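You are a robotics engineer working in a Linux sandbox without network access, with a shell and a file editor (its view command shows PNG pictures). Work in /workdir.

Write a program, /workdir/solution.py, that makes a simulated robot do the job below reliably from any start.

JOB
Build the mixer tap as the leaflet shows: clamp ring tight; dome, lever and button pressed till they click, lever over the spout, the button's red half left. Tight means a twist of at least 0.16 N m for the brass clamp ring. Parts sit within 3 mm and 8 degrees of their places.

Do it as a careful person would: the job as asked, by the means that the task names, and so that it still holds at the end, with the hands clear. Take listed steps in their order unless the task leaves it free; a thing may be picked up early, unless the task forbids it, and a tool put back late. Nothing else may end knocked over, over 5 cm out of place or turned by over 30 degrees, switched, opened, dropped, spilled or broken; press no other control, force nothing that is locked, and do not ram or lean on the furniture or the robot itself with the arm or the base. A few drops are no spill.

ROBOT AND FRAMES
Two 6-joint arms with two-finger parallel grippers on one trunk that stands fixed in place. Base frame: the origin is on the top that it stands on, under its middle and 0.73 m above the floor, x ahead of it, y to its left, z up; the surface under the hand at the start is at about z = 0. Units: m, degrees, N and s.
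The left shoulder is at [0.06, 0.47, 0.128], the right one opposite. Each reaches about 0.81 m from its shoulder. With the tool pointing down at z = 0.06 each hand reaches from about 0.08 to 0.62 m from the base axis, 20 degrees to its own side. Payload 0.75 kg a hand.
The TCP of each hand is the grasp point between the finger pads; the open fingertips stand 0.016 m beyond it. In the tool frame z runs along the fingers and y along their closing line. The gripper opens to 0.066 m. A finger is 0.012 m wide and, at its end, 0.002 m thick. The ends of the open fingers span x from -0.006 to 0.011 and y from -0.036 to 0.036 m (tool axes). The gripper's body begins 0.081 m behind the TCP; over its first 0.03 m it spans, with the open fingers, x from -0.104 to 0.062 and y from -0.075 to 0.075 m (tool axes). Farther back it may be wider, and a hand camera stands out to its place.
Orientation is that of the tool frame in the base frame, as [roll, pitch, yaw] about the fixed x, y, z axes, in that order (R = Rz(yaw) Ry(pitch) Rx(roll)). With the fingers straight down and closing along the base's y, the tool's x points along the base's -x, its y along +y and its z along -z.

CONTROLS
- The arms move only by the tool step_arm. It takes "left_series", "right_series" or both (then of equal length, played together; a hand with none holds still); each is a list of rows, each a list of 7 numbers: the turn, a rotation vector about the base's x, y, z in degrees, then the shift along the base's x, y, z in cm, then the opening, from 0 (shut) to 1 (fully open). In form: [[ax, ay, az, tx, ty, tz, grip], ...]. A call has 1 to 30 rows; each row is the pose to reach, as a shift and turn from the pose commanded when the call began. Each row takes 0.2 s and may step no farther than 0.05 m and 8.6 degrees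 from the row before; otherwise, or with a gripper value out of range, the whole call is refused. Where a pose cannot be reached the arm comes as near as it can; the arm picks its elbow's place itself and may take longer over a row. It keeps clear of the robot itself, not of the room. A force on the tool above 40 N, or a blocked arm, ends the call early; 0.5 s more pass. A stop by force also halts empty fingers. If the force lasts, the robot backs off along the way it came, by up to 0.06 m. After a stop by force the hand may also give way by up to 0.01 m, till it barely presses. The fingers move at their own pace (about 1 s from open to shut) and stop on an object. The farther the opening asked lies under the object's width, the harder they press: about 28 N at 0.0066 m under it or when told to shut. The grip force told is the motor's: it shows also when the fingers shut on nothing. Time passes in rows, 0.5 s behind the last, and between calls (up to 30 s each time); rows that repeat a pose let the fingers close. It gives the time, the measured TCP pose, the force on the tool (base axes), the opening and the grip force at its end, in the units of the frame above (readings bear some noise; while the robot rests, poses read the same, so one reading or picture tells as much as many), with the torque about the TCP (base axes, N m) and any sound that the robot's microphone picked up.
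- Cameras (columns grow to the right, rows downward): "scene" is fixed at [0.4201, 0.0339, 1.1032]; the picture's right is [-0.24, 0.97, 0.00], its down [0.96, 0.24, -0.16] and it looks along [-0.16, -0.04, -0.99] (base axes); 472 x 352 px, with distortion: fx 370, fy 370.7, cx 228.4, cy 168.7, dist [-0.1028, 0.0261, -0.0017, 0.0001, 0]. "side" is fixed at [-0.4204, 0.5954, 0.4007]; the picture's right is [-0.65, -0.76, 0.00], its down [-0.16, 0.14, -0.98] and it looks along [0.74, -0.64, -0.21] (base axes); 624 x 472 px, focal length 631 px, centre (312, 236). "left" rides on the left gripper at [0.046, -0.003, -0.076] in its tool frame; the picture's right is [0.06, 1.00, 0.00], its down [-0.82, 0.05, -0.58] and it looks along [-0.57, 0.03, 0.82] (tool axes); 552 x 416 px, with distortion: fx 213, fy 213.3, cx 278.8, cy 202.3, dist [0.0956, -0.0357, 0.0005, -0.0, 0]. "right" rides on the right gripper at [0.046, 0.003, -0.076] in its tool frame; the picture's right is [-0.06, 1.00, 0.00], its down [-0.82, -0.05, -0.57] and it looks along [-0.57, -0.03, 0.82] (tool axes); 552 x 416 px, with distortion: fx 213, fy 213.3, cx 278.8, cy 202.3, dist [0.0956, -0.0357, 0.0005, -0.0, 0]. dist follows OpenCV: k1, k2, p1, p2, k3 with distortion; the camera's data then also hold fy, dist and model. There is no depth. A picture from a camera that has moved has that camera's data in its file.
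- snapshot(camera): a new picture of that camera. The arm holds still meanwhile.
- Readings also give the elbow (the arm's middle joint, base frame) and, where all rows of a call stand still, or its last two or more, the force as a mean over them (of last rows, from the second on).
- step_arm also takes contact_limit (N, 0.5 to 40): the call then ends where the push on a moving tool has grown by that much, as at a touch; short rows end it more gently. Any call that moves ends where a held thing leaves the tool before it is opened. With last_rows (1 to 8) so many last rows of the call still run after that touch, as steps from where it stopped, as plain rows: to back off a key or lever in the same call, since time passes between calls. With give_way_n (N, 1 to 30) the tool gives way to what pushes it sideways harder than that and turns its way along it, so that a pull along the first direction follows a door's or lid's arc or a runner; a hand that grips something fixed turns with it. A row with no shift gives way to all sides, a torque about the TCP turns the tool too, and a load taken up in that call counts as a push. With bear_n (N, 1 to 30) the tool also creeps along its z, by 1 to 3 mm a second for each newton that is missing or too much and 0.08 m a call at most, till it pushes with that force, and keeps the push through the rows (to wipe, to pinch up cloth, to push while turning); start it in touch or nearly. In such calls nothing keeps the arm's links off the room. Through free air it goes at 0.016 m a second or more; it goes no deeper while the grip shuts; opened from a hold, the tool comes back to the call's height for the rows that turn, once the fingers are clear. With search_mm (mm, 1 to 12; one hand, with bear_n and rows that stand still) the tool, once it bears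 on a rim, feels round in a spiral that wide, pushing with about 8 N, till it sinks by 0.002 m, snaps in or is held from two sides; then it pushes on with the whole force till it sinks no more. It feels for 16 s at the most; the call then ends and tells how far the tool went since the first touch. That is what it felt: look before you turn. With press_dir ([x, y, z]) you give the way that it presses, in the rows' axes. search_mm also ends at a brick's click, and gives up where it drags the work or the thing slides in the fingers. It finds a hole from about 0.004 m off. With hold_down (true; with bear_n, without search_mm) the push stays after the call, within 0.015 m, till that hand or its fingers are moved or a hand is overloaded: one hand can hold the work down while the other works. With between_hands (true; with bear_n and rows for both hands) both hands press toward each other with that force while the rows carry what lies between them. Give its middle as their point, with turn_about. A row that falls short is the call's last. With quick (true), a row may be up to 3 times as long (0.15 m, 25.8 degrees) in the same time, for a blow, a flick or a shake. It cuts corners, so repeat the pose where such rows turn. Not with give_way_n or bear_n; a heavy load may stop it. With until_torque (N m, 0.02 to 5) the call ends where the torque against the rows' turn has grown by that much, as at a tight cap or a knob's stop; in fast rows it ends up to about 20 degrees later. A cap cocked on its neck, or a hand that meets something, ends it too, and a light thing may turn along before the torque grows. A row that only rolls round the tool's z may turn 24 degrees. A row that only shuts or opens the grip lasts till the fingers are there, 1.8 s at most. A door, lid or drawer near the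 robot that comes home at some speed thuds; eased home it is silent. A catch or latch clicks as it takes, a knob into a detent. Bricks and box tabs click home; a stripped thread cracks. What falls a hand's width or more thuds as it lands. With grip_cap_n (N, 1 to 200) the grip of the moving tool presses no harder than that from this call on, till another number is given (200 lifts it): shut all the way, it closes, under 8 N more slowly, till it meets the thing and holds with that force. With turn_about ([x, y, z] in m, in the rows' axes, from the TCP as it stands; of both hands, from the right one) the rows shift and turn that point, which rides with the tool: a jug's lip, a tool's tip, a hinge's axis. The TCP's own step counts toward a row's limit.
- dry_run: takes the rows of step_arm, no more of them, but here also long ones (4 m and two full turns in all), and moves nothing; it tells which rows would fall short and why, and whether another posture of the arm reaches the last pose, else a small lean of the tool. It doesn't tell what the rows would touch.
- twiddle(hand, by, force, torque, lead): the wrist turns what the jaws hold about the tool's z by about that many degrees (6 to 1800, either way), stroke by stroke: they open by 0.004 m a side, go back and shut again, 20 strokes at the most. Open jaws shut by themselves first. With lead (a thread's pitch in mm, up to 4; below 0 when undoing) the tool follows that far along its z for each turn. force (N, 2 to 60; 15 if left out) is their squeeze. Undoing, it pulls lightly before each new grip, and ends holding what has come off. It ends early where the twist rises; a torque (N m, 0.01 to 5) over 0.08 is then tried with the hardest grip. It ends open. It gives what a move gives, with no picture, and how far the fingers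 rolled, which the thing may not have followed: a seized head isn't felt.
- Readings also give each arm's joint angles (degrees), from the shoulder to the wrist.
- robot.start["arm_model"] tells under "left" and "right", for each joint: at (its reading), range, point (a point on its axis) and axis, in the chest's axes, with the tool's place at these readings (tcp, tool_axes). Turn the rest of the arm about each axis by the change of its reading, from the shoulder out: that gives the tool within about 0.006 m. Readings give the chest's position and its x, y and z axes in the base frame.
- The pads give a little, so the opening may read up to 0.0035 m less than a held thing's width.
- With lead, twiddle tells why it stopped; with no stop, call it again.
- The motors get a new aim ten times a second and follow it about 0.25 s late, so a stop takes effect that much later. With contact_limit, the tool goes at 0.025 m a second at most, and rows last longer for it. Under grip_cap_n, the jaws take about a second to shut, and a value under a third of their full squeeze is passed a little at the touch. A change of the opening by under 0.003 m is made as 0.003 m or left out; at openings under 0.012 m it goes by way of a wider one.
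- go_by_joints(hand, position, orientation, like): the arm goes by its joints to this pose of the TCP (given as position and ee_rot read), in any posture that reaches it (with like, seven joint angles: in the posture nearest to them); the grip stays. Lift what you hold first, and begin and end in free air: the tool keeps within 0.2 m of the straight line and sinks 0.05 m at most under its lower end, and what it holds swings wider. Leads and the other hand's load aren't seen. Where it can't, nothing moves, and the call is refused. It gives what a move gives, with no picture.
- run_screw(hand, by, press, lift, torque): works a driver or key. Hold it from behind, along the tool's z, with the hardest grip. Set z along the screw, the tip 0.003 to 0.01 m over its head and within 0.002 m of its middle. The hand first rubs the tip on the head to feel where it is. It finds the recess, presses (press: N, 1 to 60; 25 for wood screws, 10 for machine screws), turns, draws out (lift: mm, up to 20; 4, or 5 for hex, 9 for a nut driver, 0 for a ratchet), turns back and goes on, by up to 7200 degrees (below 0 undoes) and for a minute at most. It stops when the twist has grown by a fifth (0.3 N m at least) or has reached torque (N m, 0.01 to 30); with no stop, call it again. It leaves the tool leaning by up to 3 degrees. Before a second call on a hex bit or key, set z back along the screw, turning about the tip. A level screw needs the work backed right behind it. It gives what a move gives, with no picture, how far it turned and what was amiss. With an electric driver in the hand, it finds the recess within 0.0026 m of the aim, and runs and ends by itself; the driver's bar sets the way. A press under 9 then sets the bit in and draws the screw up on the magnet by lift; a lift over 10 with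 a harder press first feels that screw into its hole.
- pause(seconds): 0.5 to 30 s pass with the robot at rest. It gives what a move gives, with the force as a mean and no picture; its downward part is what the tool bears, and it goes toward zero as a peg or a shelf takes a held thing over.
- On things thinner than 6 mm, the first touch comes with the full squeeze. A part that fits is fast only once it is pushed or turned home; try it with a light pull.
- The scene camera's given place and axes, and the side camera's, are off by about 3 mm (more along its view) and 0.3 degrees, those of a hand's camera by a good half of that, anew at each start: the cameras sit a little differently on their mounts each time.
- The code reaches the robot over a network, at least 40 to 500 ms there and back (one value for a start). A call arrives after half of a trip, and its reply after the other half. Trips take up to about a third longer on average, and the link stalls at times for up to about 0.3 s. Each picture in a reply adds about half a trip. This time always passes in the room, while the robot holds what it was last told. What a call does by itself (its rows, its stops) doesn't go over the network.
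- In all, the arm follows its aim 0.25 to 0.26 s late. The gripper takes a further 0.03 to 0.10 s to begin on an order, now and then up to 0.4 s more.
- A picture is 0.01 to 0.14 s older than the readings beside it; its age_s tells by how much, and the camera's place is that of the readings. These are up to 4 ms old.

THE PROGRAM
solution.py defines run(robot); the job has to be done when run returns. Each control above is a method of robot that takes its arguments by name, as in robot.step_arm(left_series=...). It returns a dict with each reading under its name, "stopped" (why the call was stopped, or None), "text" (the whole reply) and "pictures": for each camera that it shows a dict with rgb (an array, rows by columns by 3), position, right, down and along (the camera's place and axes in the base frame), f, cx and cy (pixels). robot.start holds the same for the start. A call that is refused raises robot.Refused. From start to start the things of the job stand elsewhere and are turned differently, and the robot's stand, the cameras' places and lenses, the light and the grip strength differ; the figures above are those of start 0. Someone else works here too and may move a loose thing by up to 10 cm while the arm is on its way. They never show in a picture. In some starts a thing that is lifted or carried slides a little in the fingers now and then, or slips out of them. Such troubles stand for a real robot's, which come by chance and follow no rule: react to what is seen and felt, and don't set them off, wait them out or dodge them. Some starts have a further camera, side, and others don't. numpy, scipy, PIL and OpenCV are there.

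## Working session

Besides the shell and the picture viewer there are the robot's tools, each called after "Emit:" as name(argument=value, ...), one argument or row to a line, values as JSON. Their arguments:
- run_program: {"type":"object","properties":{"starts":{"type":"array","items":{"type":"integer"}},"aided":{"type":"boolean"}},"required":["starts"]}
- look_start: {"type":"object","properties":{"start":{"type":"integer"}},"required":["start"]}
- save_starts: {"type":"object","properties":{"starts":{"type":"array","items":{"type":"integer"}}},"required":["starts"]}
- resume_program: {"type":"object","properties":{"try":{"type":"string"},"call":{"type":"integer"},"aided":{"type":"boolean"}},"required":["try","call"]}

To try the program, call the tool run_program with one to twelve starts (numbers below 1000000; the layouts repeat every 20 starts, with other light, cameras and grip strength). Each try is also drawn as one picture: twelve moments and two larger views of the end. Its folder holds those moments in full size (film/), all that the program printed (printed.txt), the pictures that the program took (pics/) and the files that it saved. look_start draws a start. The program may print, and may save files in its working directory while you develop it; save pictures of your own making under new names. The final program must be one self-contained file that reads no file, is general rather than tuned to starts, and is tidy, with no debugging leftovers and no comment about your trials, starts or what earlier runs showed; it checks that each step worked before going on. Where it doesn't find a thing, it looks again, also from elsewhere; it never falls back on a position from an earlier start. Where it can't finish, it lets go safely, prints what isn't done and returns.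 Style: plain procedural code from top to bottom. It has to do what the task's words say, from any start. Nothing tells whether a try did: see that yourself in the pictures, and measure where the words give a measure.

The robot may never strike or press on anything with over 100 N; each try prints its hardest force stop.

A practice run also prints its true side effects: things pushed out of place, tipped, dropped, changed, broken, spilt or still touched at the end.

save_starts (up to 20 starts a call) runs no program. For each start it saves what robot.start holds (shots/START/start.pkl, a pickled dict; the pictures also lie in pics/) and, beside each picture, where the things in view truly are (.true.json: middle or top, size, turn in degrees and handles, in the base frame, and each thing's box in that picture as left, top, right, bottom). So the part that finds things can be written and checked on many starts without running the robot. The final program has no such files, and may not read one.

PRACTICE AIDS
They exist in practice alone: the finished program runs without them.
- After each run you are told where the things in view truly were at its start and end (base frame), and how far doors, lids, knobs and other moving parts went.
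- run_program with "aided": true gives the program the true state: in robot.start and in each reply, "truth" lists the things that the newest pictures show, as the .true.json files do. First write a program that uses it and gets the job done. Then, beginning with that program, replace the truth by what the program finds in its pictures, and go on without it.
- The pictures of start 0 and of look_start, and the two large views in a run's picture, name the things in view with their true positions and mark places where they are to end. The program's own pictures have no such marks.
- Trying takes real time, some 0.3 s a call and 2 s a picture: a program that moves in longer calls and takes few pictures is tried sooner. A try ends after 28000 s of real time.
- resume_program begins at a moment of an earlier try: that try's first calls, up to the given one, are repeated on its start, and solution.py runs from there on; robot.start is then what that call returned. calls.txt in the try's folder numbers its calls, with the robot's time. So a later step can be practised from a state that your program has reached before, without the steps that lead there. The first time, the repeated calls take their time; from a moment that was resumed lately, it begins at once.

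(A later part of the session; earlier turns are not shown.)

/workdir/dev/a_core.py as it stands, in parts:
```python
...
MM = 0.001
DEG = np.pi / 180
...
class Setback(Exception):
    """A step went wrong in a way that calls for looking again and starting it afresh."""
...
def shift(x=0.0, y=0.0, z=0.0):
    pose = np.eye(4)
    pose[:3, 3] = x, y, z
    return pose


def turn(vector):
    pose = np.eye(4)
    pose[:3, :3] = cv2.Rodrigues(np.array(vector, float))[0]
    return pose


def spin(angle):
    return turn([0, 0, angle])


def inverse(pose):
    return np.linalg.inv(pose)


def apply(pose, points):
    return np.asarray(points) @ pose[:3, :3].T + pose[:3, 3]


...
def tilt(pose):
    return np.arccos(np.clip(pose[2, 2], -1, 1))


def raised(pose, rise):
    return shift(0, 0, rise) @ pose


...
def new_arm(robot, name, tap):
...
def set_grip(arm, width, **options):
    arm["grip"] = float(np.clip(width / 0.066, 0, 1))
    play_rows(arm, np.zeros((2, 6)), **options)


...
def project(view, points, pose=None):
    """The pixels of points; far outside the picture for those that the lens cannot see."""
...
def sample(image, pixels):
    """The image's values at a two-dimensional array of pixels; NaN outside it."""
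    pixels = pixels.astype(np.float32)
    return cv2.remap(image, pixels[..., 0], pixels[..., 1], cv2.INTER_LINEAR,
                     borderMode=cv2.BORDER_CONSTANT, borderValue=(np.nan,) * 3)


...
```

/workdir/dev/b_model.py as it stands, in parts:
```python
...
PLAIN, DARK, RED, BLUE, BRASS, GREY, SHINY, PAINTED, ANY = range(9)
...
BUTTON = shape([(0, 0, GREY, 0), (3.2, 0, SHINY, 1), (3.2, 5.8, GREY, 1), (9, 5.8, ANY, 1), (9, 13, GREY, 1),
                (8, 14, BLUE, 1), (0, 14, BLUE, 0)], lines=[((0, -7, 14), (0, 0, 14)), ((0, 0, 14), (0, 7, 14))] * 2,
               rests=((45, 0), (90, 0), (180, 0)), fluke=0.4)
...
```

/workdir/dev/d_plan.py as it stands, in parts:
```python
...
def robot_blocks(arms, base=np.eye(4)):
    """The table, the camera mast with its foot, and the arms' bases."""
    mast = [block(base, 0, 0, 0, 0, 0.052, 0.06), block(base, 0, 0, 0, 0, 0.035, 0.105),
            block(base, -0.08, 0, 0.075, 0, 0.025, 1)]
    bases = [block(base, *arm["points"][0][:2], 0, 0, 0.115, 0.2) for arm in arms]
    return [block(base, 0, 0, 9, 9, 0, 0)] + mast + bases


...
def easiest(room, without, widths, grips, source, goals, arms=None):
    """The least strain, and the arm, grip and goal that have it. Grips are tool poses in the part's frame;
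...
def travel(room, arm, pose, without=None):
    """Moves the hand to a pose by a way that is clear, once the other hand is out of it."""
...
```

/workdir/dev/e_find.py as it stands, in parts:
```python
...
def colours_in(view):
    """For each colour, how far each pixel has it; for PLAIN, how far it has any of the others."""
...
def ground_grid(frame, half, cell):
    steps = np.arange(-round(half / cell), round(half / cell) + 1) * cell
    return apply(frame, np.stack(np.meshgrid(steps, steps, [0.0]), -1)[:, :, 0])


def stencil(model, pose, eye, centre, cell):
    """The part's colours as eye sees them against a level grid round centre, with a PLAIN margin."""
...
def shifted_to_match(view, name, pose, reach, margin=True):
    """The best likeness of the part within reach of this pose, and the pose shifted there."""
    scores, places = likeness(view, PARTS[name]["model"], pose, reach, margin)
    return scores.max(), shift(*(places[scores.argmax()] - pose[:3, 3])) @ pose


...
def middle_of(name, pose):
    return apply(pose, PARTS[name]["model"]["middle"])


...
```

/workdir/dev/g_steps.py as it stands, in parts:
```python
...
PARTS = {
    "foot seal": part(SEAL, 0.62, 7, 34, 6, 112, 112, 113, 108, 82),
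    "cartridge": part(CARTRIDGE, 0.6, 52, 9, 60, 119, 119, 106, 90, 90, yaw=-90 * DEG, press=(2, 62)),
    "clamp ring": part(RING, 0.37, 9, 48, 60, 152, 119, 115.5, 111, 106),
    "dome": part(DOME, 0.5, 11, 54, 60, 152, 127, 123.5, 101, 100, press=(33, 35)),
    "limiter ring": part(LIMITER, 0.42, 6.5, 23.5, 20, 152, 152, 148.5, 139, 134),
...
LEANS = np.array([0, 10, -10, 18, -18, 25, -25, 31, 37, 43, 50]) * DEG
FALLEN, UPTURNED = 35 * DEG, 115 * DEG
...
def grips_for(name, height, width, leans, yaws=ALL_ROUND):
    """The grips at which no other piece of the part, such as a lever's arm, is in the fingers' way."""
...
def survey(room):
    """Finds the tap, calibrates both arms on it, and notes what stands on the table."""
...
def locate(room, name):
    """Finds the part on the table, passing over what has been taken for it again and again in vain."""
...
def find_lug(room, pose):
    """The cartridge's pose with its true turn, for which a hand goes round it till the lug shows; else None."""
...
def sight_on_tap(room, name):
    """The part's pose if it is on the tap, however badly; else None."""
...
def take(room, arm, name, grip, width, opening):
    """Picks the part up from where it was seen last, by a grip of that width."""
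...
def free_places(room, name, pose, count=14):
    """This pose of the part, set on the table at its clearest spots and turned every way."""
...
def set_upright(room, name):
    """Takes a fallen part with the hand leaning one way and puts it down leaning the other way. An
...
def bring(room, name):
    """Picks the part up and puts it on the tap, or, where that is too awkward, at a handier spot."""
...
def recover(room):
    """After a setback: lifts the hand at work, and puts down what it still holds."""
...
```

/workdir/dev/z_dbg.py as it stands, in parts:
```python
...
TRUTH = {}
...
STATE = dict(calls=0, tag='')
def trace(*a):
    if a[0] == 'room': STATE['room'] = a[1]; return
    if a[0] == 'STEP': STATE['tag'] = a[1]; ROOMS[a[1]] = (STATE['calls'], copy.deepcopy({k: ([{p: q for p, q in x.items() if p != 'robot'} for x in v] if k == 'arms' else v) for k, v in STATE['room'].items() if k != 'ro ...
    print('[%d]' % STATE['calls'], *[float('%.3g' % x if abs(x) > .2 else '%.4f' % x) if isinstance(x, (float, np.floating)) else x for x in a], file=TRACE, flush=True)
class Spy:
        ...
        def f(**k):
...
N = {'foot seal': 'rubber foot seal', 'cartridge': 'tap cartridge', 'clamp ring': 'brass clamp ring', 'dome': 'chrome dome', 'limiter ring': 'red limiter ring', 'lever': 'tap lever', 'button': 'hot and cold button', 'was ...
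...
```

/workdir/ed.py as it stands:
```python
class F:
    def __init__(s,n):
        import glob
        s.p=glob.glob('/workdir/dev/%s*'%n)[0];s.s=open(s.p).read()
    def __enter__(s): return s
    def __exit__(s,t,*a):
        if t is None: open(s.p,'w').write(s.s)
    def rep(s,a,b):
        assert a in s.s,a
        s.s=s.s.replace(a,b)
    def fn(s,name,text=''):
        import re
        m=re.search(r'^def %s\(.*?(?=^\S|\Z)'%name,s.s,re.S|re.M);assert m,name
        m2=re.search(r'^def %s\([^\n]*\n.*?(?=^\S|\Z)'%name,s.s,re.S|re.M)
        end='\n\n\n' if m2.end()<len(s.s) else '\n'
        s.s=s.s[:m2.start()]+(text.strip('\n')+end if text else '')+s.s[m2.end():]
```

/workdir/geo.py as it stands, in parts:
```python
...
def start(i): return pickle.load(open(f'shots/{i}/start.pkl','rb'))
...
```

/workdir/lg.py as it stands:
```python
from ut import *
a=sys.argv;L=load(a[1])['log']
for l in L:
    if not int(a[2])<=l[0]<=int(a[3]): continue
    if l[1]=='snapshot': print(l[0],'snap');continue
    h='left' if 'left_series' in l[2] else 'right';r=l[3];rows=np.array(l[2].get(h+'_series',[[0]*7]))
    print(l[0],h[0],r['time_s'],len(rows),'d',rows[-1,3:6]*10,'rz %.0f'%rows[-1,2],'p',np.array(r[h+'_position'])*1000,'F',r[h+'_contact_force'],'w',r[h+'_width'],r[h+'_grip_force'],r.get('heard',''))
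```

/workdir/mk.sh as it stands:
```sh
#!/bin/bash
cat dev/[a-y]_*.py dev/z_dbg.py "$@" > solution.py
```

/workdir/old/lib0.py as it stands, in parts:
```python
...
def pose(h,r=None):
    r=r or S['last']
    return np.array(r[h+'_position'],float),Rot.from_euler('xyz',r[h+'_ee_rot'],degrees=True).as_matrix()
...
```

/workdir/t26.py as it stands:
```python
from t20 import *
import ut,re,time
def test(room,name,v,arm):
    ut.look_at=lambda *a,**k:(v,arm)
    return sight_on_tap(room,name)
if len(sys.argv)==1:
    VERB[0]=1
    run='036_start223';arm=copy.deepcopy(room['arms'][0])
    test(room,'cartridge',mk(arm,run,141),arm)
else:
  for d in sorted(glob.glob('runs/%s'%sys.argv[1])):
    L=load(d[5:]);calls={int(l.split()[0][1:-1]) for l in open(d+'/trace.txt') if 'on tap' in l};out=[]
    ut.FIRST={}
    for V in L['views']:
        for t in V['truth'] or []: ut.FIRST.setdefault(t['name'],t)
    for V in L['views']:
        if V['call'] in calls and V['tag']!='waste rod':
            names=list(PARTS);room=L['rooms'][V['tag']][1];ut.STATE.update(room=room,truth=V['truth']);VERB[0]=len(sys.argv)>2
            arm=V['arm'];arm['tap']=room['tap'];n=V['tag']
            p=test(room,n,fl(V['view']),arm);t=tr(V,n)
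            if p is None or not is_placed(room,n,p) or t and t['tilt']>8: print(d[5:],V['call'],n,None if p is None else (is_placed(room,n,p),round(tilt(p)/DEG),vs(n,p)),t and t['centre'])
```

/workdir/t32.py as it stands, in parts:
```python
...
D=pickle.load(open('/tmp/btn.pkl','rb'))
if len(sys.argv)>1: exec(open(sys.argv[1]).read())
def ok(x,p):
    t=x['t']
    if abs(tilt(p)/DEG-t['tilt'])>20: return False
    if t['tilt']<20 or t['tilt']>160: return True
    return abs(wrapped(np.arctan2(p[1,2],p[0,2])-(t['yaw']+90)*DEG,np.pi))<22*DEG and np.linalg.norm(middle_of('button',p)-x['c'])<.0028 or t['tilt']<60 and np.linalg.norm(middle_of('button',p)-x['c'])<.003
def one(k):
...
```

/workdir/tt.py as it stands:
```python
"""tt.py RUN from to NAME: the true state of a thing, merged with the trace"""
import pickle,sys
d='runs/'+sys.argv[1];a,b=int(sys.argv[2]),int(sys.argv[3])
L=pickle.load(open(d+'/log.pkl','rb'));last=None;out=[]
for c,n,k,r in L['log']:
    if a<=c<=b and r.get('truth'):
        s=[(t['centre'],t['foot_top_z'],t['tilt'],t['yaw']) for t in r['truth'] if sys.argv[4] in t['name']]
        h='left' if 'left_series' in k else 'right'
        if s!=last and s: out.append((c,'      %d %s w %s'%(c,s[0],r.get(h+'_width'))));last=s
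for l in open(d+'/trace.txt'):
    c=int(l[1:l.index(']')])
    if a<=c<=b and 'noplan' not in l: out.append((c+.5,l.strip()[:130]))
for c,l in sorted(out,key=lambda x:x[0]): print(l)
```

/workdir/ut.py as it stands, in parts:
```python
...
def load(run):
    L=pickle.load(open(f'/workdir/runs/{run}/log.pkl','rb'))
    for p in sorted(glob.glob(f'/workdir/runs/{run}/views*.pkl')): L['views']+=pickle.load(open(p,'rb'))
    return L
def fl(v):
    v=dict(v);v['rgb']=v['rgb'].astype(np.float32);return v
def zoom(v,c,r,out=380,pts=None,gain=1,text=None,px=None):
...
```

```bash
cd /workdir && cat > /tmp/v1.py <<'E'
W1,W2=map(float,sys.argv[2:4])
def likeness(view, model, pose, reach=0.0, margin=True):
    eye, middle = view["pose"][:3, 3], apply(pose, model["middle"])
    cell = min(np.linalg.norm(eye - middle) / view["focal"][0], 1.5 * MM)
    image = stencil(model, pose, eye, middle, cell)
    steps = round(reach / cell)
    pixels = project(view, ground_grid(shift(*middle), (steps + len(image) // 2) * cell, cell))

    def overlap(colour, area):
        shown = np.nan_to_num(sample(colours_in(view)[colour], pixels))
        return cv2.matchTemplate(shown, np.float32(area), cv2.TM_CCORR).ravel()

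    body = (image != PLAIN) & (image != ANY)
    scores = sum(overlap(colour, image == colour) for colour in np.unique(image[body]))
    stray = 0
    if margin and model is BUTTON and tilt(pose) > FALLEN:
        stray = W1 * overlap(GREY, image == PLAIN) + W2 * overlap(PAINTED, (image != ANY) & (image != PAINTED))
    scores = scores / (np.maximum(overlap("seen", body), 0.6 * body.sum() + 1) + stray)
    if margin:
        scores -= overlap(PLAIN, image == PLAIN) / (image == PLAIN).sum()
    return scores, ground_grid(shift(*pose[:3, 3]), steps * cell, cell).reshape(-1, 3)
E
for w in "1 1" "3 3"; do python3 t32.py /tmp/v1.py $w; done
cat > t33.py <<'E'
from ut import *
D=pickle.load(open('/tmp/btn.pkl','rb'));ims=[]
for x in D:
    if (x['run'][-3:],x['call']) in [('146',59),('141',515),('252',477),('252',618),('260',553),('260',618),('252',437),('260',656)]:
        v=fl(x['view']);C=colours_in(v);t=x['t']
        e=dict(v,rgb=255*np.stack([C[PAINTED],C[GREY],C[DARK]],-1))
        best=None
        for s in (1,-1):
            p=shift(*x['c'])@spin((t['yaw']+90*s)*DEG)@turn([0,t['tilt']*DEG,0])@shift(*-BUTTON['middle'])
            sc=shifted_to_match(v,'button',p,.0015)
            if best is None or sc[0]>best[0]: best=sc
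        p=best[1];eye=v['pose'][:3,3];m=middle_of('button',p);cell=np.linalg.norm(eye-m)/v['focal'][0]
        S=stencil(BUTTON,p,eye,m,cell);G=ground_grid(shift(*m),len(S)//2*cell,cell)
        ims.append(np.vstack([zoom(v,x['c'],.018,150,text='%s %.2f'%(x['call'],best[0])),zoom(e,x['c'],.018,150),zoom(v,x['c'],.018,150,pts=[G[S==k] for k in (GREY,PAINTED,SHINY,PLAIN)])]))
cv2.imwrite('v/a.png',np.hstack(ims))
E
python3 t33.py
```

```text
0 108 right 107 absent 1 margin pct [-93.6  12.3  22.9] [('251', 352, -94)]
45 3 right 3 absent 0 margin pct [ 9.  15.2 40. ] []
90 34 right 19 absent 9 margin pct [-138.1 -123.6    2.6] [('141', 91, -9), ('141', 93, -2), ('146', 59, -121), ('146', 61, -17), ('146', 71, -127), ('141', 515, -124), ('252', 477, -138), ('252', 549, -127), ('252', 618, -119), ('260', 553, -121), ('260', 616, -104), ('260', 618, -14)]
180 19 right 12 absent 6 margin pct [-16.    0.    7.2] [('141', 60, 0), ('252', 437, 0), ('252', 576, 0), ('260', 529, 0), ('260', 597, 0), ('260', 652, 0), ('260', 656, -16)]
0 108 right 107 absent 1 margin pct [-93.6  12.3  22.9] [('251', 352, -94)]
45 3 right 3 absent 0 margin pct [ 9.  15.2 40. ] []
90 34 right 19 absent 9 margin pct [-138.1 -123.6    2.6] [('141', 91, -9), ('141', 93, -2), ('146', 59, -121), ('146', 61, -17), ('146', 71, -127), ('141', 515, -124), ('252', 477, -138), ('252', 549, -127), ('252', 618, -119), ('260', 553, -121), ('260', 616, -104), ('260', 618, -14)]
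180 19 right 12 absent 6 margin pct [-16.    0.    7.2] [('141', 60, 0), ('252', 437, 0), ('252', 576, 0), ('260', 529, 0), ('260', 597, 0), ('260', 652, 0), ('260', 656, -16)]
```

View /workdir/v/a.png

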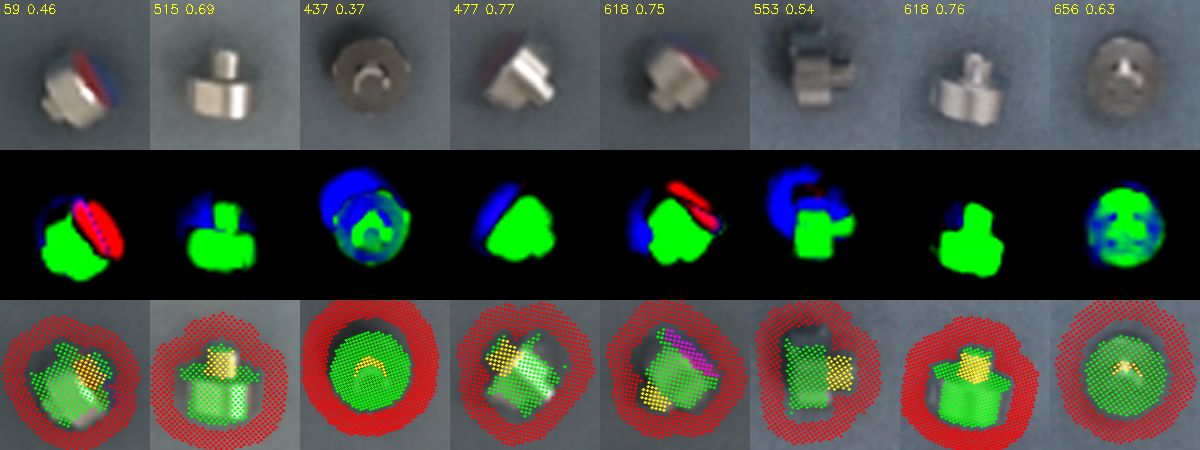

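```bash
cd /workdir && sed -i 's/if len(sys.argv)>1: exec(open(sys.argv\[1\]).read())/import ut\nif len(sys.argv)>1: exec(open(sys.argv[1]).read(),ut.__dict__)/' t32.py && cat >> /tmp/v1.py <<'E'
if 'p' in sys.argv[4:]: BUTTON['colours'][BUTTON['colours']==SHINY]=ANY
if 'g' in sys.argv[4:]: BUTTON['colours'][BUTTON['colours']==SHINY]=GREY
E
for w in "0 0 p" "2 2" "2 2 p" "5 3 p" "5 3 g"; do echo $w; python3 t32.py /tmp/v1.py $w | cut -c1-250; done
```

```text
0 0 p
0 108 right 107 absent 1 margin pct [-93.6  12.3  22.9] [('251', 352, -94)]
45 3 right 3 absent 0 margin pct [ 9.  15.  39.1] []
90 34 right 21 absent 6 margin pct [-126.8 -121.3   10.3] [('141', 91, -1), ('146', 59, -121), ('146', 61, -21), ('146', 71, -127), ('146', 73, -1), ('141', 515, -122), ('252', 477, -126), ('252', 549, -5), ('252', 618, -121), ('260', 555, 0), ('260'
180 19 right 10 absent 7 margin pct [-102.8   -3.3    4.6] [('141', 60, 0), ('141', 482, -103), ('252', 437, 0), ('252', 576, 0), ('260', 527, -2), ('260', 529, 0), ('260', 597, 0), ('260', 652, 0), ('260', 656, -9)]
2 2
0 108 right 107 absent 1 margin pct [ 0.  29.7 41.7] [('251', 352, 0)]
45 3 right 3 absent 0 margin pct [ 8.4 13.1 32.2] []
90 34 right 23 absent 4 margin pct [-130.3  -88.    12.3] [('141', 91, 0), ('146', 59, -115), ('146', 61, -130), ('146', 71, -123), ('252', 477, -26), ('252', 549, -2), ('252', 618, -19), ('260', 553, -120), ('260', 618, -2), ('260', 629, -10), ('260
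180 19 right 12 absent 6 margin pct [-10.4   0.   10.5] [('141', 60, 0), ('252', 437, 0), ('252', 576, 0), ('260', 529, 0), ('260', 597, 0), ('260', 652, 0), ('260', 656, -10)]
2 2 p
0 108 right 107 absent 1 margin pct [ 0.  29.7 41.7] [('251', 352, 0)]
45 3 right 3 absent 0 margin pct [ 8.4 13.1 32.2] []
90 34 right 28 absent 3 margin pct [-122.8  -24.9   19.7] [('146', 59, -114), ('146', 61, -27), ('146', 71, -123), ('252', 477, -19), ('252', 618, -109), ('260', 680, -6)]
180 19 right 10 absent 7 margin pct [-102.5   -3.     7.7] [('141', 60, 0), ('141', 482, -102), ('252', 437, 0), ('252', 576, 0), ('260', 527, -2), ('260', 529, 0), ('260', 597, 0), ('260', 652, 0), ('260', 656, -7)]
5 3 p
0 108 right 107 absent 1 margin pct [ 0.  36.5 48.8] [('251', 352, 0)]
45 3 right 3 absent 0 margin pct [ 6.5 11.2 30. ] []
90 34 right 28 absent 3 margin pct [-147.7  -26.6   20.2] [('146', 59, -111), ('146', 61, -30), ('146', 71, -121), ('152', 83, -148), ('252', 477, -19), ('260', 680, -5)]
180 19 right 12 absent 7 margin pct [-102.     0.    11.5] [('141', 60, 0), ('141', 482, -102), ('252', 437, 0), ('252', 576, 0), ('260', 529, 0), ('260', 597, 0), ('260', 652, 0)]
5 3 g
0 108 right 107 absent 1 margin pct [ 0.  36.5 48.8] [('251', 352, 0)]
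45 3 right 3 absent 0 margin pct [ 6.5 11.2 30. ] []
90 34 right 25 absent 6 margin pct [-146.3  -84.1   12.6] [('146', 59, -111), ('146', 61, -18), ('146', 71, -120), ('152', 83, -146), ('252', 477, -20), ('260', 553, 0), ('260', 555, -126), ('260', 616, 0), ('260', 680, -8)]
180 19 right 12 absent 6 margin pct [-5.6  0.  12.3] [('141', 60, 0), ('252', 437, 0), ('252', 576, 0), ('260', 529, 0), ('260', 597, 0), ('260', 652, 0), ('260', 656, -6)]
```

```bash
cd /workdir && cat >> /tmp/v1.py <<'E'
if 's' in sys.argv[4:]: BUTTON['colours'][np.all(np.abs(BUTTON['faces'][...,2]-.0058)<1e-5,axis=1)]=SHINY
E
sed -i 's/<.0028 or/<.0036 or/' t32.py; for w in "3 3 p" "3 3 p s"; do echo $w; python3 t32.py /tmp/v1.py $w | cut -c1-250; done; grep "inspect button" runs/032_start146/trace.txt runs/032_start152/trace.txt -h | cut -c1-140
```

```text
3 3 p
0 108 right 107 absent 1 margin pct [ 0.  34.3 47.6] [('251', 352, 0)]
45 3 right 3 absent 0 margin pct [ 6.5 11.2 30. ] []
90 34 right 28 absent 2 margin pct [-120.9  -15.    23. ] [('146', 59, -112), ('146', 61, -27), ('146', 71, -121), ('252', 477, -19), ('252', 549, 0), ('260', 680, -5)]
180 19 right 11 absent 7 margin pct [-102.3   -1.    10.2] [('141', 60, 0), ('141', 482, -102), ('252', 437, 0), ('252', 576, 0), ('260', 529, 0), ('260', 597, 0), ('260', 652, 0), ('260', 656, -5)]
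3 3 p s
0 108 right 107 absent 1 margin pct [ 0.  34.3 47.6] [('251', 352, 0)]
45 3 right 3 absent 0 margin pct [ 6.5 11.2 30. ] []
90 34 right 24 absent 3 margin pct [-125.9  -12.5   12.1] [('141', 91, -8), ('146', 59, -112), ('146', 61, -126), ('146', 71, -121), ('252', 477, -14), ('252', 549, -1), ('252', 618, -3), ('260', 553, -9), ('260', 616, -9), ('260', 618, -8)]
180 19 right 19 absent 0 margin pct [ 5.6 11.4 30.9] []
[36] inspect button 0: 1.58 45: 1.19 45: 1.17 45: 1.16 45: 1.14 ERR [ 0.6 -0.9  0. ] yaw 0 | true [-113. -276.    0.] tilt 0
[38] inspect button 0: 3.01 45: 2.44 45: 2.40 45: 2.34 45: 2.26 ERR [ 1.3 -0.9 -0. ] yaw -1 | true [-113. -276.    0.] tilt 0
[59] inspect button 45: 0.79 ERR [ 3.4 -1.4 -1.7] | true tilt 90
[61] inspect button 45: 1.46 ERR [ 3.5 -0.9 -1.7] | true tilt 90
[71] inspect button 90: 1.30 90: 1.21 90: 1.18 90: 1.15 180: 1.04 ERR [ 3.9  0.5 -0. ] | true tilt 90
[73] inspect button 90: 2.54 90: 2.32 90: 2.29 90: 2.13 180: 1.98 ERR [3.2 2.5 0. ] | true tilt 90
[92] inspect button 0: 1.51 45: 1.31 45: 1.23 45: 1.20 45: 1.13 ERR [4.8 1.9 0. ] yaw -3 | true [ 256. -355.    0.] tilt 0
[94] inspect button 0: 2.98 45: 2.55 45: 2.38 45: 2.24 45: 1.88 ERR [3.6 2.8 0. ] yaw -0 | true [ 256. -355.    0.] tilt 0
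[35] inspect button 0: 1.44 45: 1.21 45: 1.19 45: 1.08 45: 0.99 ERR [ 0.8 -1.2  0. ] yaw -1 | true [  81. -230.    0.] tilt 0
[37] inspect button 0: 2.50 45: 2.14 45: 2.08 45: 2.08 45: 1.97 ERR [0.5 0.4 0. ] yaw -1 | true [  81. -230.    0.] tilt 0
[60] inspect button 180: 1.75 90: 1.53 90: 1.52 90: 1.46 90: 1.25 ERR [ 1.7 -1.3  0. ] | true tilt 180
[62] inspect button 180: 3.11 90: 2.74 90: 2.72 90: 2.68 90: 2.28 ERR [-0.4 -0.6  0. ] | true tilt 180
[83] inspect button 90: 1.57 90: 1.30 90: 1.23 90: 1.22 180: 1.15 ERR [ 0.9 -0.6 -0. ] | true tilt 90
[85] inspect button 90: 2.87 90: 2.44 90: 2.43 90: 2.38 90: 2.32 ERR [ 0.3  0.1 -0. ] | true tilt 90
[105] inspect button 0: 1.52 45: 1.34 45: 1.25 45: 1.12 45: 1.08 ERR [ 1.8 -1.2 -0. ] yaw -0 | true [ 205. -301.    0.] tilt 0
[107] inspect button 0: 3.03 45: 2.71 45: 2.51 45: 2.39 45: 2.20 ERR [ 0.1 -0.2 -0. ] yaw -1 | true [ 205. -301.    0.] tilt 0
```

```bash
cd /workdir && cat > /tmp/e.py <<'E'
from ed import F
with F('b_') as f:
    f.rep("(3.2, 0, SHINY, 1), (3.2, 5.8", "(3.2, 0, ANY, 1), (3.2, 5.8")
with F('e_') as f:
    f.rep('''        colours[np.isin(colours, (RED, BLUE))] = PAINTED
''', '''        colours[np.isin(colours, (RED, BLUE))] = PAINTED
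    if model is BUTTON and tilt(pose) > UPTURNED:   # its underside may mirror the dark hand
        colours[colours == GREY] = SHINY
''')
    f.rep('''    scores = sum(overlap(colour, image == colour) for colour in np.unique(image[body]))
    scores = scores / np.maximum(overlap("seen", body), 0.6 * body.sum() + 1)
''', '''    whole = np.maximum(overlap("seen", body), 0.6 * body.sum() + 1)
    if model is BUTTON and tilt(pose) > FALLEN and margin and "tool" in view:
        # It looks much the same whichever way it lies, so colour that is left unexplained counts, too.
        whole += 3 * (overlap(GREY, image == PLAIN) + overlap(PAINTED, (image != ANY) & (image != PAINTED)))
    scores = sum(overlap(colour, image == colour) for colour in np.unique(image[body])) / whole
''')
E
PYTHONPATH=. python3 /tmp/e.py; python3 t32.py | cut -c1-250; python3 t26.py '04*' 2>&1 | tail -12 | cut -c1-200
```

```text
0 108 right 107 absent 1 margin pct [ 0.  34.3 47.6] [('251', 352, 0)]
45 3 right 3 absent 0 margin pct [ 6.5 11.2 30. ] []
90 34 right 24 absent 2 margin pct [-120.9  -16.1    9.7] [('141', 91, -8), ('146', 59, -112), ('146', 61, -27), ('146', 71, -121), ('252', 477, -19), ('252', 549, 0), ('252', 618, -3), ('260', 553, -9), ('260', 616, -9), ('260', 680, -7)]
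180 19 right 19 absent 0 margin pct [ 2.1 14.1 37.8] []
041_start249 481 button (np.False_, 0, 'ERR [-0.5  0.1 -0.6] yaw -1 | true [  0.   0. 161.] tilt 0') [0.235, 0.0, 0.168]
041_start254 154 clamp ring (np.False_, 22, 'ERR [0.2 0.9 0.1] yaw 0 | true [ -2.   -4.  116.5] tilt 21') [0.383, -0.054, 0.127]
041_start256 123 cartridge (np.False_, 9, 'ERR [0.3 0.8 2. ] yaw 0 | true [ -0.5   3.  100.5] tilt 7') [0.336, 0.003, 0.131]
041_start260 480 button (np.False_, 0, 'ERR [ 0.7  0.3 -0.7] yaw 1 | true [  0.   0. 161.] tilt 0') [0.335, 0.0, 0.168]
041_start261 475 button (np.False_, 0, 'ERR [ 1.3 -1.3 -1.2] yaw 1 | true [ -1.   1. 161.] tilt 0') [0.384, 0.051, 0.168]
041_start261 548 button (np.False_, 0, 'ERR [ 0.5 -1.2 -1.3] yaw 0 | true [  0.   1. 161.] tilt 0') [0.385, 0.051, 0.168]
```

```bash
cd /workdir && cat > /tmp/e.py <<'E'
from ed import F
with F('e_') as f:
    f.rep('''(image != ANY) & (image != PAINTED)))
''', '''(image != ANY) & (image != PAINTED)))
        whole += 0.5 * overlap(DARK, image == SHINY)   # that may be a mere shadow
''')
E
PYTHONPATH=. python3 /tmp/e.py; python3 t32.py | cut -c1-250; cat > x6.py <<'E'
def main(robot):
    tap = np.eye(4)
    arms = [new_arm(robot, name, tap) for name in ("left", "right")]
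    room = {"robot": robot, "tap": tap, "arms": arms, "fixtures": robot_blocks(arms), "stands": [], "places": {},
            "done": [], "looks": [], "found": [], "times": Counter(), "scene offset": np.eye(4)}
    trace("room", room)
    rng = np.random.default_rng(int(np.asarray(robot.start['pictures']['scene']['rgb']).sum()))
    survey(room)
    for name in WHICH:
        trace("STEP", name); spec = PARTS[name]; dropped = troubled = False; story = []; c0 = STATE['calls']
        room['found'] = []
        for arm in arms: arm['snags'] = []
        for _ in range(8):
            try:
                if troubled: recover(room)
                troubled = False
                pose = locate(room, name)
                story.append('%d/%d' % (round(tilt(pose) / DEG), TRUTH[N[name]]['tilt']))
                if not dropped and tilt(pose) < FALLEN:
                    if name == 'cartridge': pose = room['places'][name] = find_lug(room, pose)
                    arm, grip, _ = plan(room, name, spec['width'] + 0.02, grips_for(name, spec['pad'], spec['width'], LEANS), (pose, .05), [(pose, .05)])
                    take(room, arm, name, grip, spec['width'], spec['width'] + 0.02); held = arm['held']['pose']
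                    ang = rng.uniform(50, 85) if name not in ('cartridge', 'waste rod') else 25
                    rest = turn([0, ang * DEG, 0]) if name == 'lever' else turn(held[1, :3] * ang * DEG)
                    h = rng.uniform(.06, .12)
                    goal = plan(room, None, .066, [inverse(held)], None, [(raised(p, h), 0) for r in (rest, inverse(rest)) for p, _ in free_places(room, name, r, 6)], [arm])[2]
                    travel(room, arm, goal @ inverse(held)); set_grip(arm, .066); set_grip(arm, 0); dropped = True
                    raise Setback('drop')
                if tilt(pose) < FALLEN: story.append('OK'); break
                if name == 'waste rod':
                    bring(room, name); p = sight_on_tap(room, name); story.append(str(TRUTH[N[name]]['centre']))
                    if p is not None: story.append('OK'); break
                else: set_upright(room, name)
            except (Setback, robot.Refused) as e:
                trace('SETBACK', name, e); troubled = True; story.append(str(e)[:30] if 'left the' not in str(e) else 'slip')
        print(name, STATE['calls'] - c0, *story)
WHICH = ['button', 'button', 'button', 'limiter ring', 'foot seal', 'clamp ring', 'dome', 'cartridge', 'waste rod']
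def plan(*q):
    least, *best = easiest(*q)
    if least == np.inf: raise Setback("no plan")
    return best
E
./mk.sh x6.py
```

```text
0 108 right 107 absent 1 margin pct [ 0.  34.3 47.6] [('251', 352, 0)]
45 3 right 3 absent 0 margin pct [ 6.5 11.2 30. ] []
90 34 right 27 absent 2 margin pct [-120.9  -15.1   17. ] [('146', 59, -112), ('146', 61, -27), ('146', 71, -121), ('252', 477, -19), ('252', 549, 0), ('252', 618, 0), ('260', 680, -5)]
180 19 right 18 absent 0 margin pct [-6.4  8.6 30.2] [('260', 656, -6)]
```

Emit:
run_program(
  starts=[252,260,247,258],
  aided=true,
)

```text
start 252: the program crashed; ended at 3296 s after 1301 calls; force stops 0; side effects: none; picture: runs/042_start252/film.png
truly, at the start (base frame, m): rubber foot seal middle [0.14, 0.31, 0.004], turned -37.0 degrees; tap cartridge middle [0.104, 0.171, 0.031], turned 163.0 degrees; red limiter ring middle [0.339, -0.05, 0.005], turned -127.0 degrees; pop-up waste rod middle [0.315, -0.2, 0.049], turned -90.0 degrees; brass clamp ring middle [0.215, 0.227, 0.01], turned 176.0 degrees; chrome dome middle [0.048, -0.184, 0.018], turned 79.0 degrees; tap lever middle [0.221, -0.41, 0.015], turned 19.0 degrees; hot and cold button middle [0.316, -0.23, 0.007], turned 8.0 degrees; mixer tap leaflet middle [0.519, 0.045, 0.133], turned -89.0 degrees
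truly, at the end (base frame, m): rubber foot seal middle [0.683, 0.34, 0.015], turned -9.0 degrees; tap cartridge middle [0.16, 0.225, 0.031], turned -117.0 degrees; red limiter ring middle [0.323, -0.348, 0.005], turned -160.0 degrees; pop-up waste rod middle [0.024, -0.304, 0.005], turned 42.0 degrees; brass clamp ring middle [0.437, 0.363, 0.01], turned 155.0 degrees; chrome dome middle [0.288, 0.183, 0.018], turned -165.0 degrees; tap lever middle [0.221, -0.41, 0.015], turned 19.0 degrees; hot and cold button middle [0.44, -0.3, 0.007], turned -81.0 degrees; mixer tap leaflet middle [0.519, 0.045, 0.133], turned -89.0 degrees
button 178 0/0 drop 180/180 90/90 180/90 90/90 the fingers did not get round  90/90 180/180 90/90
button 116 90/90 0/0 drop 180/180 90/90 90/90 0/0 OK
button 88 0/0 drop 180/180 90/90 90/90 0/0 OK
limiter ring 33 0/0 it has moved 90/0 no hand can get at it 0/0 drop 0/0 OK
foot seal 478 0/0 drop it is nowhere to be seen it is nowhere to be seen it is nowhere to be seen 90/94 no hand can get at it it is nowhere to be seen it is nowhere to be seen it is nowhere to be seen
clamp ring 113 0/0 drop 180/180 90/90 90/90 slip 90/90 0/0 OK
dome 141 0/0 drop 180/180 90/90 the fingers did not get round  90/90 the fingers did not get round  90/90 90/90 0/0 OK
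cartridge 27 0/0 drop 0/0 OK
too many calls

start 260: the program ran to its end; ended at 1173 s after 727 calls; force stops 0; side effects: none; picture: runs/042_start260/film.png
truly, at the start (base frame, m): rubber foot seal middle [0.458, -0.016, 0.004], turned 137.0 degrees; tap cartridge middle [0.458, 0.241, 0.031], turned -145.0 degrees; red limiter ring middle [0.373, 0.17, 0.005], turned -56.0 degrees; pop-up waste rod middle [0.415, -0.2, 0.049], turned -90.0 degrees; brass clamp ring middle [0.213, 0.379, 0.01], turned -87.0 degrees; chrome dome middle [0.246, -0.185, 0.018], turned -20.0 degrees; tap lever middle [0.348, -0.364, 0.015], turned -176.0 degrees; hot and cold button middle [0.415, -0.29, 0.007], turned 70.0 degrees; mixer tap leaflet middle [0.612, 0.02, 0.133], turned -87.0 degrees
truly, at the end (base frame, m): rubber foot seal middle [0.148, -0.347, 0.004], turned 165.0 degrees; tap cartridge middle [0.195, 0.291, 0.031], turned -178.0 degrees; red limiter ring middle [0.314, 0.259, 0.005], turned 51.0 degrees; pop-up waste rod middle [0.385, 0.0, 0.063], turned 88.0 degrees; brass clamp ring middle [0.394, 0.361, 0.01], turned -49.0 degrees; chrome dome middle [0.19, 0.18, 0.018], turned -83.0 degrees; tap lever middle [0.437, -0.401, 0.015], turned 170.0 degrees; hot and cold button middle [0.094, -0.178, 0.007], turned -26.0 degrees; mixer tap leaflet middle [0.612, 0.02, 0.133], turned -87.0 degrees
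button 110 0/0 slip 180/180 90/90 0/0 drop 180/180 out of reach no clear way no clear way no clear way
button 92 90/90 0/0 drop 180/180 90/90 0/0 OK
button 80 0/0 drop 180/180 90/90 0/0 OK
limiter ring 28 0/0 drop 0/180 OK
foot seal 26 0/0 drop 0/180 OK
clamp ring 144 0/0 slip 180/180 90/90 0/0 drop 180/180 90/90 0/0 OK
dome 84 0/0 drop 90/90 0/0 OK
cartridge 30 0/0 drop 0/0 OK
waste rod 100 0/0 drop 87/87 slip 87/87 [0.385, 0.0, 0.063] OK

start 247: the program crashed; ended at 4477 s after 1301 calls; force stops 0; side effects: none; picture: runs/042_start247/film.png
truly, at the start (base frame, m): rubber foot seal middle [0.443, 0.031, 0.004], turned 41.0 degrees; tap cartridge middle [0.252, 0.215, 0.031], turned 28.0 degrees; red limiter ring middle [0.332, 0.338, 0.005], turned 52.0 degrees; pop-up waste rod middle [0.415, -0.2, 0.049], turned -90.0 degrees; brass clamp ring middle [0.45, 0.175, 0.01], turned -26.0 degrees; chrome dome middle [0.218, -0.15, 0.018], turned 63.0 degrees; tap lever middle [0.209, -0.415, 0.015], turned -151.0 degrees; hot and cold button middle [0.479, -0.132, 0.007], turned -134.0 degrees; mixer tap leaflet middle [0.647, -0.081, 0.133], turned -91.0 degrees
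truly, at the end (base frame, m): rubber foot seal middle [0.443, 0.031, 0.004], turned 41.0 degrees; tap cartridge middle [0.252, 0.215, 0.031], turned 28.0 degrees; red limiter ring middle [0.332, 0.338, 0.005], turned 52.0 degrees; pop-up waste rod middle [0.415, -0.2, 0.049], turned -90.0 degrees; brass clamp ring middle [0.45, 0.175, 0.01], turned -26.0 degrees; chrome dome middle [0.218, -0.15, 0.018], turned 63.0 degrees; tap lever middle [0.209, -0.415, 0.015], turned -151.0 degrees; hot and cold button middle [0.196, -0.397, 0.007], turned 59.0 degrees; mixer tap leaflet middle [0.647, -0.081, 0.133], turned -91.0 degrees
button 512 0/0 drop it is nowhere to be seen it is nowhere to be seen it is nowhere to be seen it is nowhere to be seen it is nowhere to be seen it is nowhere to be seen it is nowhere to be seen
button 561 it is nowhere to be seen it is nowhere to be seen it is nowhere to be seen it is nowhere to be seen it is nowhere to be seen it is nowhere to be seen it is nowhere to be seen it is nowhere to be seen
too many calls

start 258: the program ran to its end; ended at 1012 s after 621 calls; force stops 0; side effects: none; picture: runs/042_start258/film.png
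truly, at the start (base frame, m): rubber foot seal middle [0.141, 0.238, 0.004], turned 142.0 degrees; tap cartridge middle [0.032, 0.248, 0.031], turned -85.0 degrees; red limiter ring middle [0.34, 0.213, 0.005], turned -137.0 degrees; pop-up waste rod middle [0.365, -0.15, 0.049], turned -90.0 degrees; brass clamp ring middle [0.233, 0.241, 0.01], turned 145.0 degrees; chrome dome middle [0.189, -0.089, 0.018], turned -100.0 degrees; tap lever middle [0.255, -0.227, 0.015], turned 106.0 degrees; hot and cold button middle [0.383, -0.09, 0.007], turned 73.0 degrees; mixer tap leaflet middle [0.556, 0.114, 0.133], turned -105.0 degrees
truly, at the end (base frame, m): rubber foot seal middle [0.109, -0.119, 0.004], turned -30.0 degrees; tap cartridge middle [0.28, 0.298, 0.031], turned 5.0 degrees; red limiter ring middle [0.377, 0.224, 0.005], turned -169.0 degrees; pop-up waste rod middle [0.335, 0.05, 0.063], turned 44.0 degrees; brass clamp ring middle [0.407, 0.358, 0.01], turned 177.0 degrees; chrome dome middle [0.453, -0.364, 0.018], turned -68.0 degrees; tap lever middle [0.255, -0.227, 0.015], turned 106.0 degrees; hot and cold button middle [0.454, -0.242, 0.007], turned -132.0 degrees; mixer tap leaflet middle [0.556, 0.114, 0.133], turned -105.0 degrees
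button 46 0/0 drop 90/90 0/0 OK
button 67 0/0 drop 90/71 90/90 0/0 OK
button 68 0/0 drop 180/180 90/90 0/0 OK
limiter ring 25 0/0 drop 0/180 OK
foot seal 76 0/0 drop 90/90 90/90 0/0 OK
clamp ring 72 0/0 drop 180/180 90/90 0/0 OK
dome 81 0/0 it has moved 0/0 drop 180/180 90/90 0/0 OK
cartridge 26 0/0 drop 0/0 OK
waste rod 126 0/0 drop 87/87 [0.352, -0.36, 0.005] 87/87 [0.335, 0.05, 0.063] OK
```

```bash
cd /workdir && ./mk.sh; n=$(grep -m1 "SETBACK button out of reach" runs/042_start260/trace.txt | sed 's/\[\([0-9]*\)\].*/\1/'); python3 tt.py 042_start260 $((n-12)) $((n+14)) button; grep ">>" runs/042_start260/trace.txt | grep reach | cut -c1-250; python3 lg.py 042_start260 $((n-2)) $((n+8)) | cut -c1-130
```

```text
      128 ([0.229, -0.331, 0.007], [0.0, 0.014], 180, -161.0) w 0.0381
[129] sight 0.952 0.8 ERR [-0.1 -0.   0. ] | true tilt 180
[134] sight 0.921 0.84 ERR [-0.1 -0.2  0.1] | true tilt 180
      135 ([0.229, -0.329, 0.007], [0.0, 0.014], 180, -161.0) w 0.0165
      136 ([0.23, -0.331, 0.051], [0.044, 0.058], 179, -161.0) w 0.0165
[137] held 0.755 [-0.3 -0.   0.5 -0.  -0.2  0. ] ERR [-0.6 -0.5  0.5] | true tilt 179
[137] plan right 6.45 lean 146.0 yaws None 29.9
      138 ([0.231, -0.331, 0.102], [0.095, 0.109], 179, -161.0) w 0.0165
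      139 ([0.233, 0.087, 0.1], [0.09, 0.111], 102, -158.0) w 0.0165
      140 ([0.158, 0.168, 0.103], [0.092, 0.113], 92, 126.0) w 0.0165
[140]    >> step_arm  right hand out of reach, approached as far as the arm can: row 6 (row 6: the arm would meet the robot's body
[140] SETBACK button out of reach
      141 ([0.158, 0.169, 0.103], [0.092, 0.114], 92, 126.0) w 0.0165
[141] plan right 6.48 lean 146.0 yaws None -0.0542
[141] SETBACK button no clear way
[142] plan right 6.48 lean 146.0 yaws None -0.0542
[142] SETBACK button no clear way
[143] plan right 6.48 lean 146.0 yaws None -0.0542
[143] SETBACK button no clear way
[143] STEP button
      144 ([0.158, 0.168, 0.009], [-0.001, 0.019], 90, 120.0) w 0.0653
[144]    >> step_arm  heard: thud
[146] lead 0.1204 [164.4 173.3   0. ]
[146] lead 0.716 [172.7 168.5   9. ]
[146] plan left 0.4 lean 0.0 yaws None -75.0
[148] inspect button 90: 1.43 90: 1.30 90: 1.07 180: 0.97 45: 0.81 ERR [ 0.  3. -0.] | true tilt 90
[148] plan left 0.051 lean 0.0 yaws None -0.0
[150] inspect button 90: 2.63 90: 2.21 180: 2.14 45: 1.36 ERR [ 2.6 -0.6 -0. ] | true tilt 90
[150] plan left 7.06 lean 50.0 yaws 24.5 -90.0
[152] sight 0.643 0.39 ERR [ 0.7 -0.6 -0. ] | true tilt 90
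[154] sight 0.692 0.356 ERR [ 1.3 -0.5 -0. ] | true tilt 90
[140]    >> step_arm  right hand out of reach, approached as far as the arm can: row 6 (row 6: the arm would meet the robot's body; short by 0.017 m and 2.0 degrees)
138 r 218.9 3 d [-0.8 -0.7 50.4] rz -0 p [ 240.4 -329.5  113.8] F [0.0, 0.0, -2.3] w 0.0165 33.2 
139 r 225.5 30 d [ -6.1 411.6  -0.6] rz 2 p [235.3  79.1 110.5] F [0.5, -4.4, 0.4] w 0.0165 33.1 
140 r 227.3 6 d [-92.2  88.9  -0.1] rz 7 p [161.9 157.8 110.6] F [1.1, -6.0, 0.1] w 0.0165 33.2 
141 r 228.5 3 d [0. 0. 0.] rz 0 p [161.9 158.2 110.7] F [0.9, -6.3, -0.4] w 0.0165 32.6 
142 r 230.7 3 d [0. 0. 0.] rz 0 p [161.9 158.2 110.7] F [0.9, -6.2, -0.5] w 0.0165 33.1 
143 r 233.1 3 d [0. 0. 0.] rz 0 p [161.9 158.2 110.7] F [0.6, -4.8, 0.0] w 0.0165 32.7 
144 r 240.8 30 d [ 246.2 -435.4   91.5] rz -25 p [ 405.6 -272.5  201.6] F [2.4, 2.4, 0.6] w 0.0653 0.0 thud
145 r 245.0 18 d [ -86.4 -165.3   54.9] rz -2 p [ 321.5 -437.5  261.6] F [2.6, 2.2, -0.2] w 0.0653 0.0 
146 snap
147 l 256.6 17 d [-163.5 -254.8 -144.7] rz -69 p [163.1 186.4 127.8] F [-0.3, -0.2, 0.3] w 0.066 0.2 
148 snap
```

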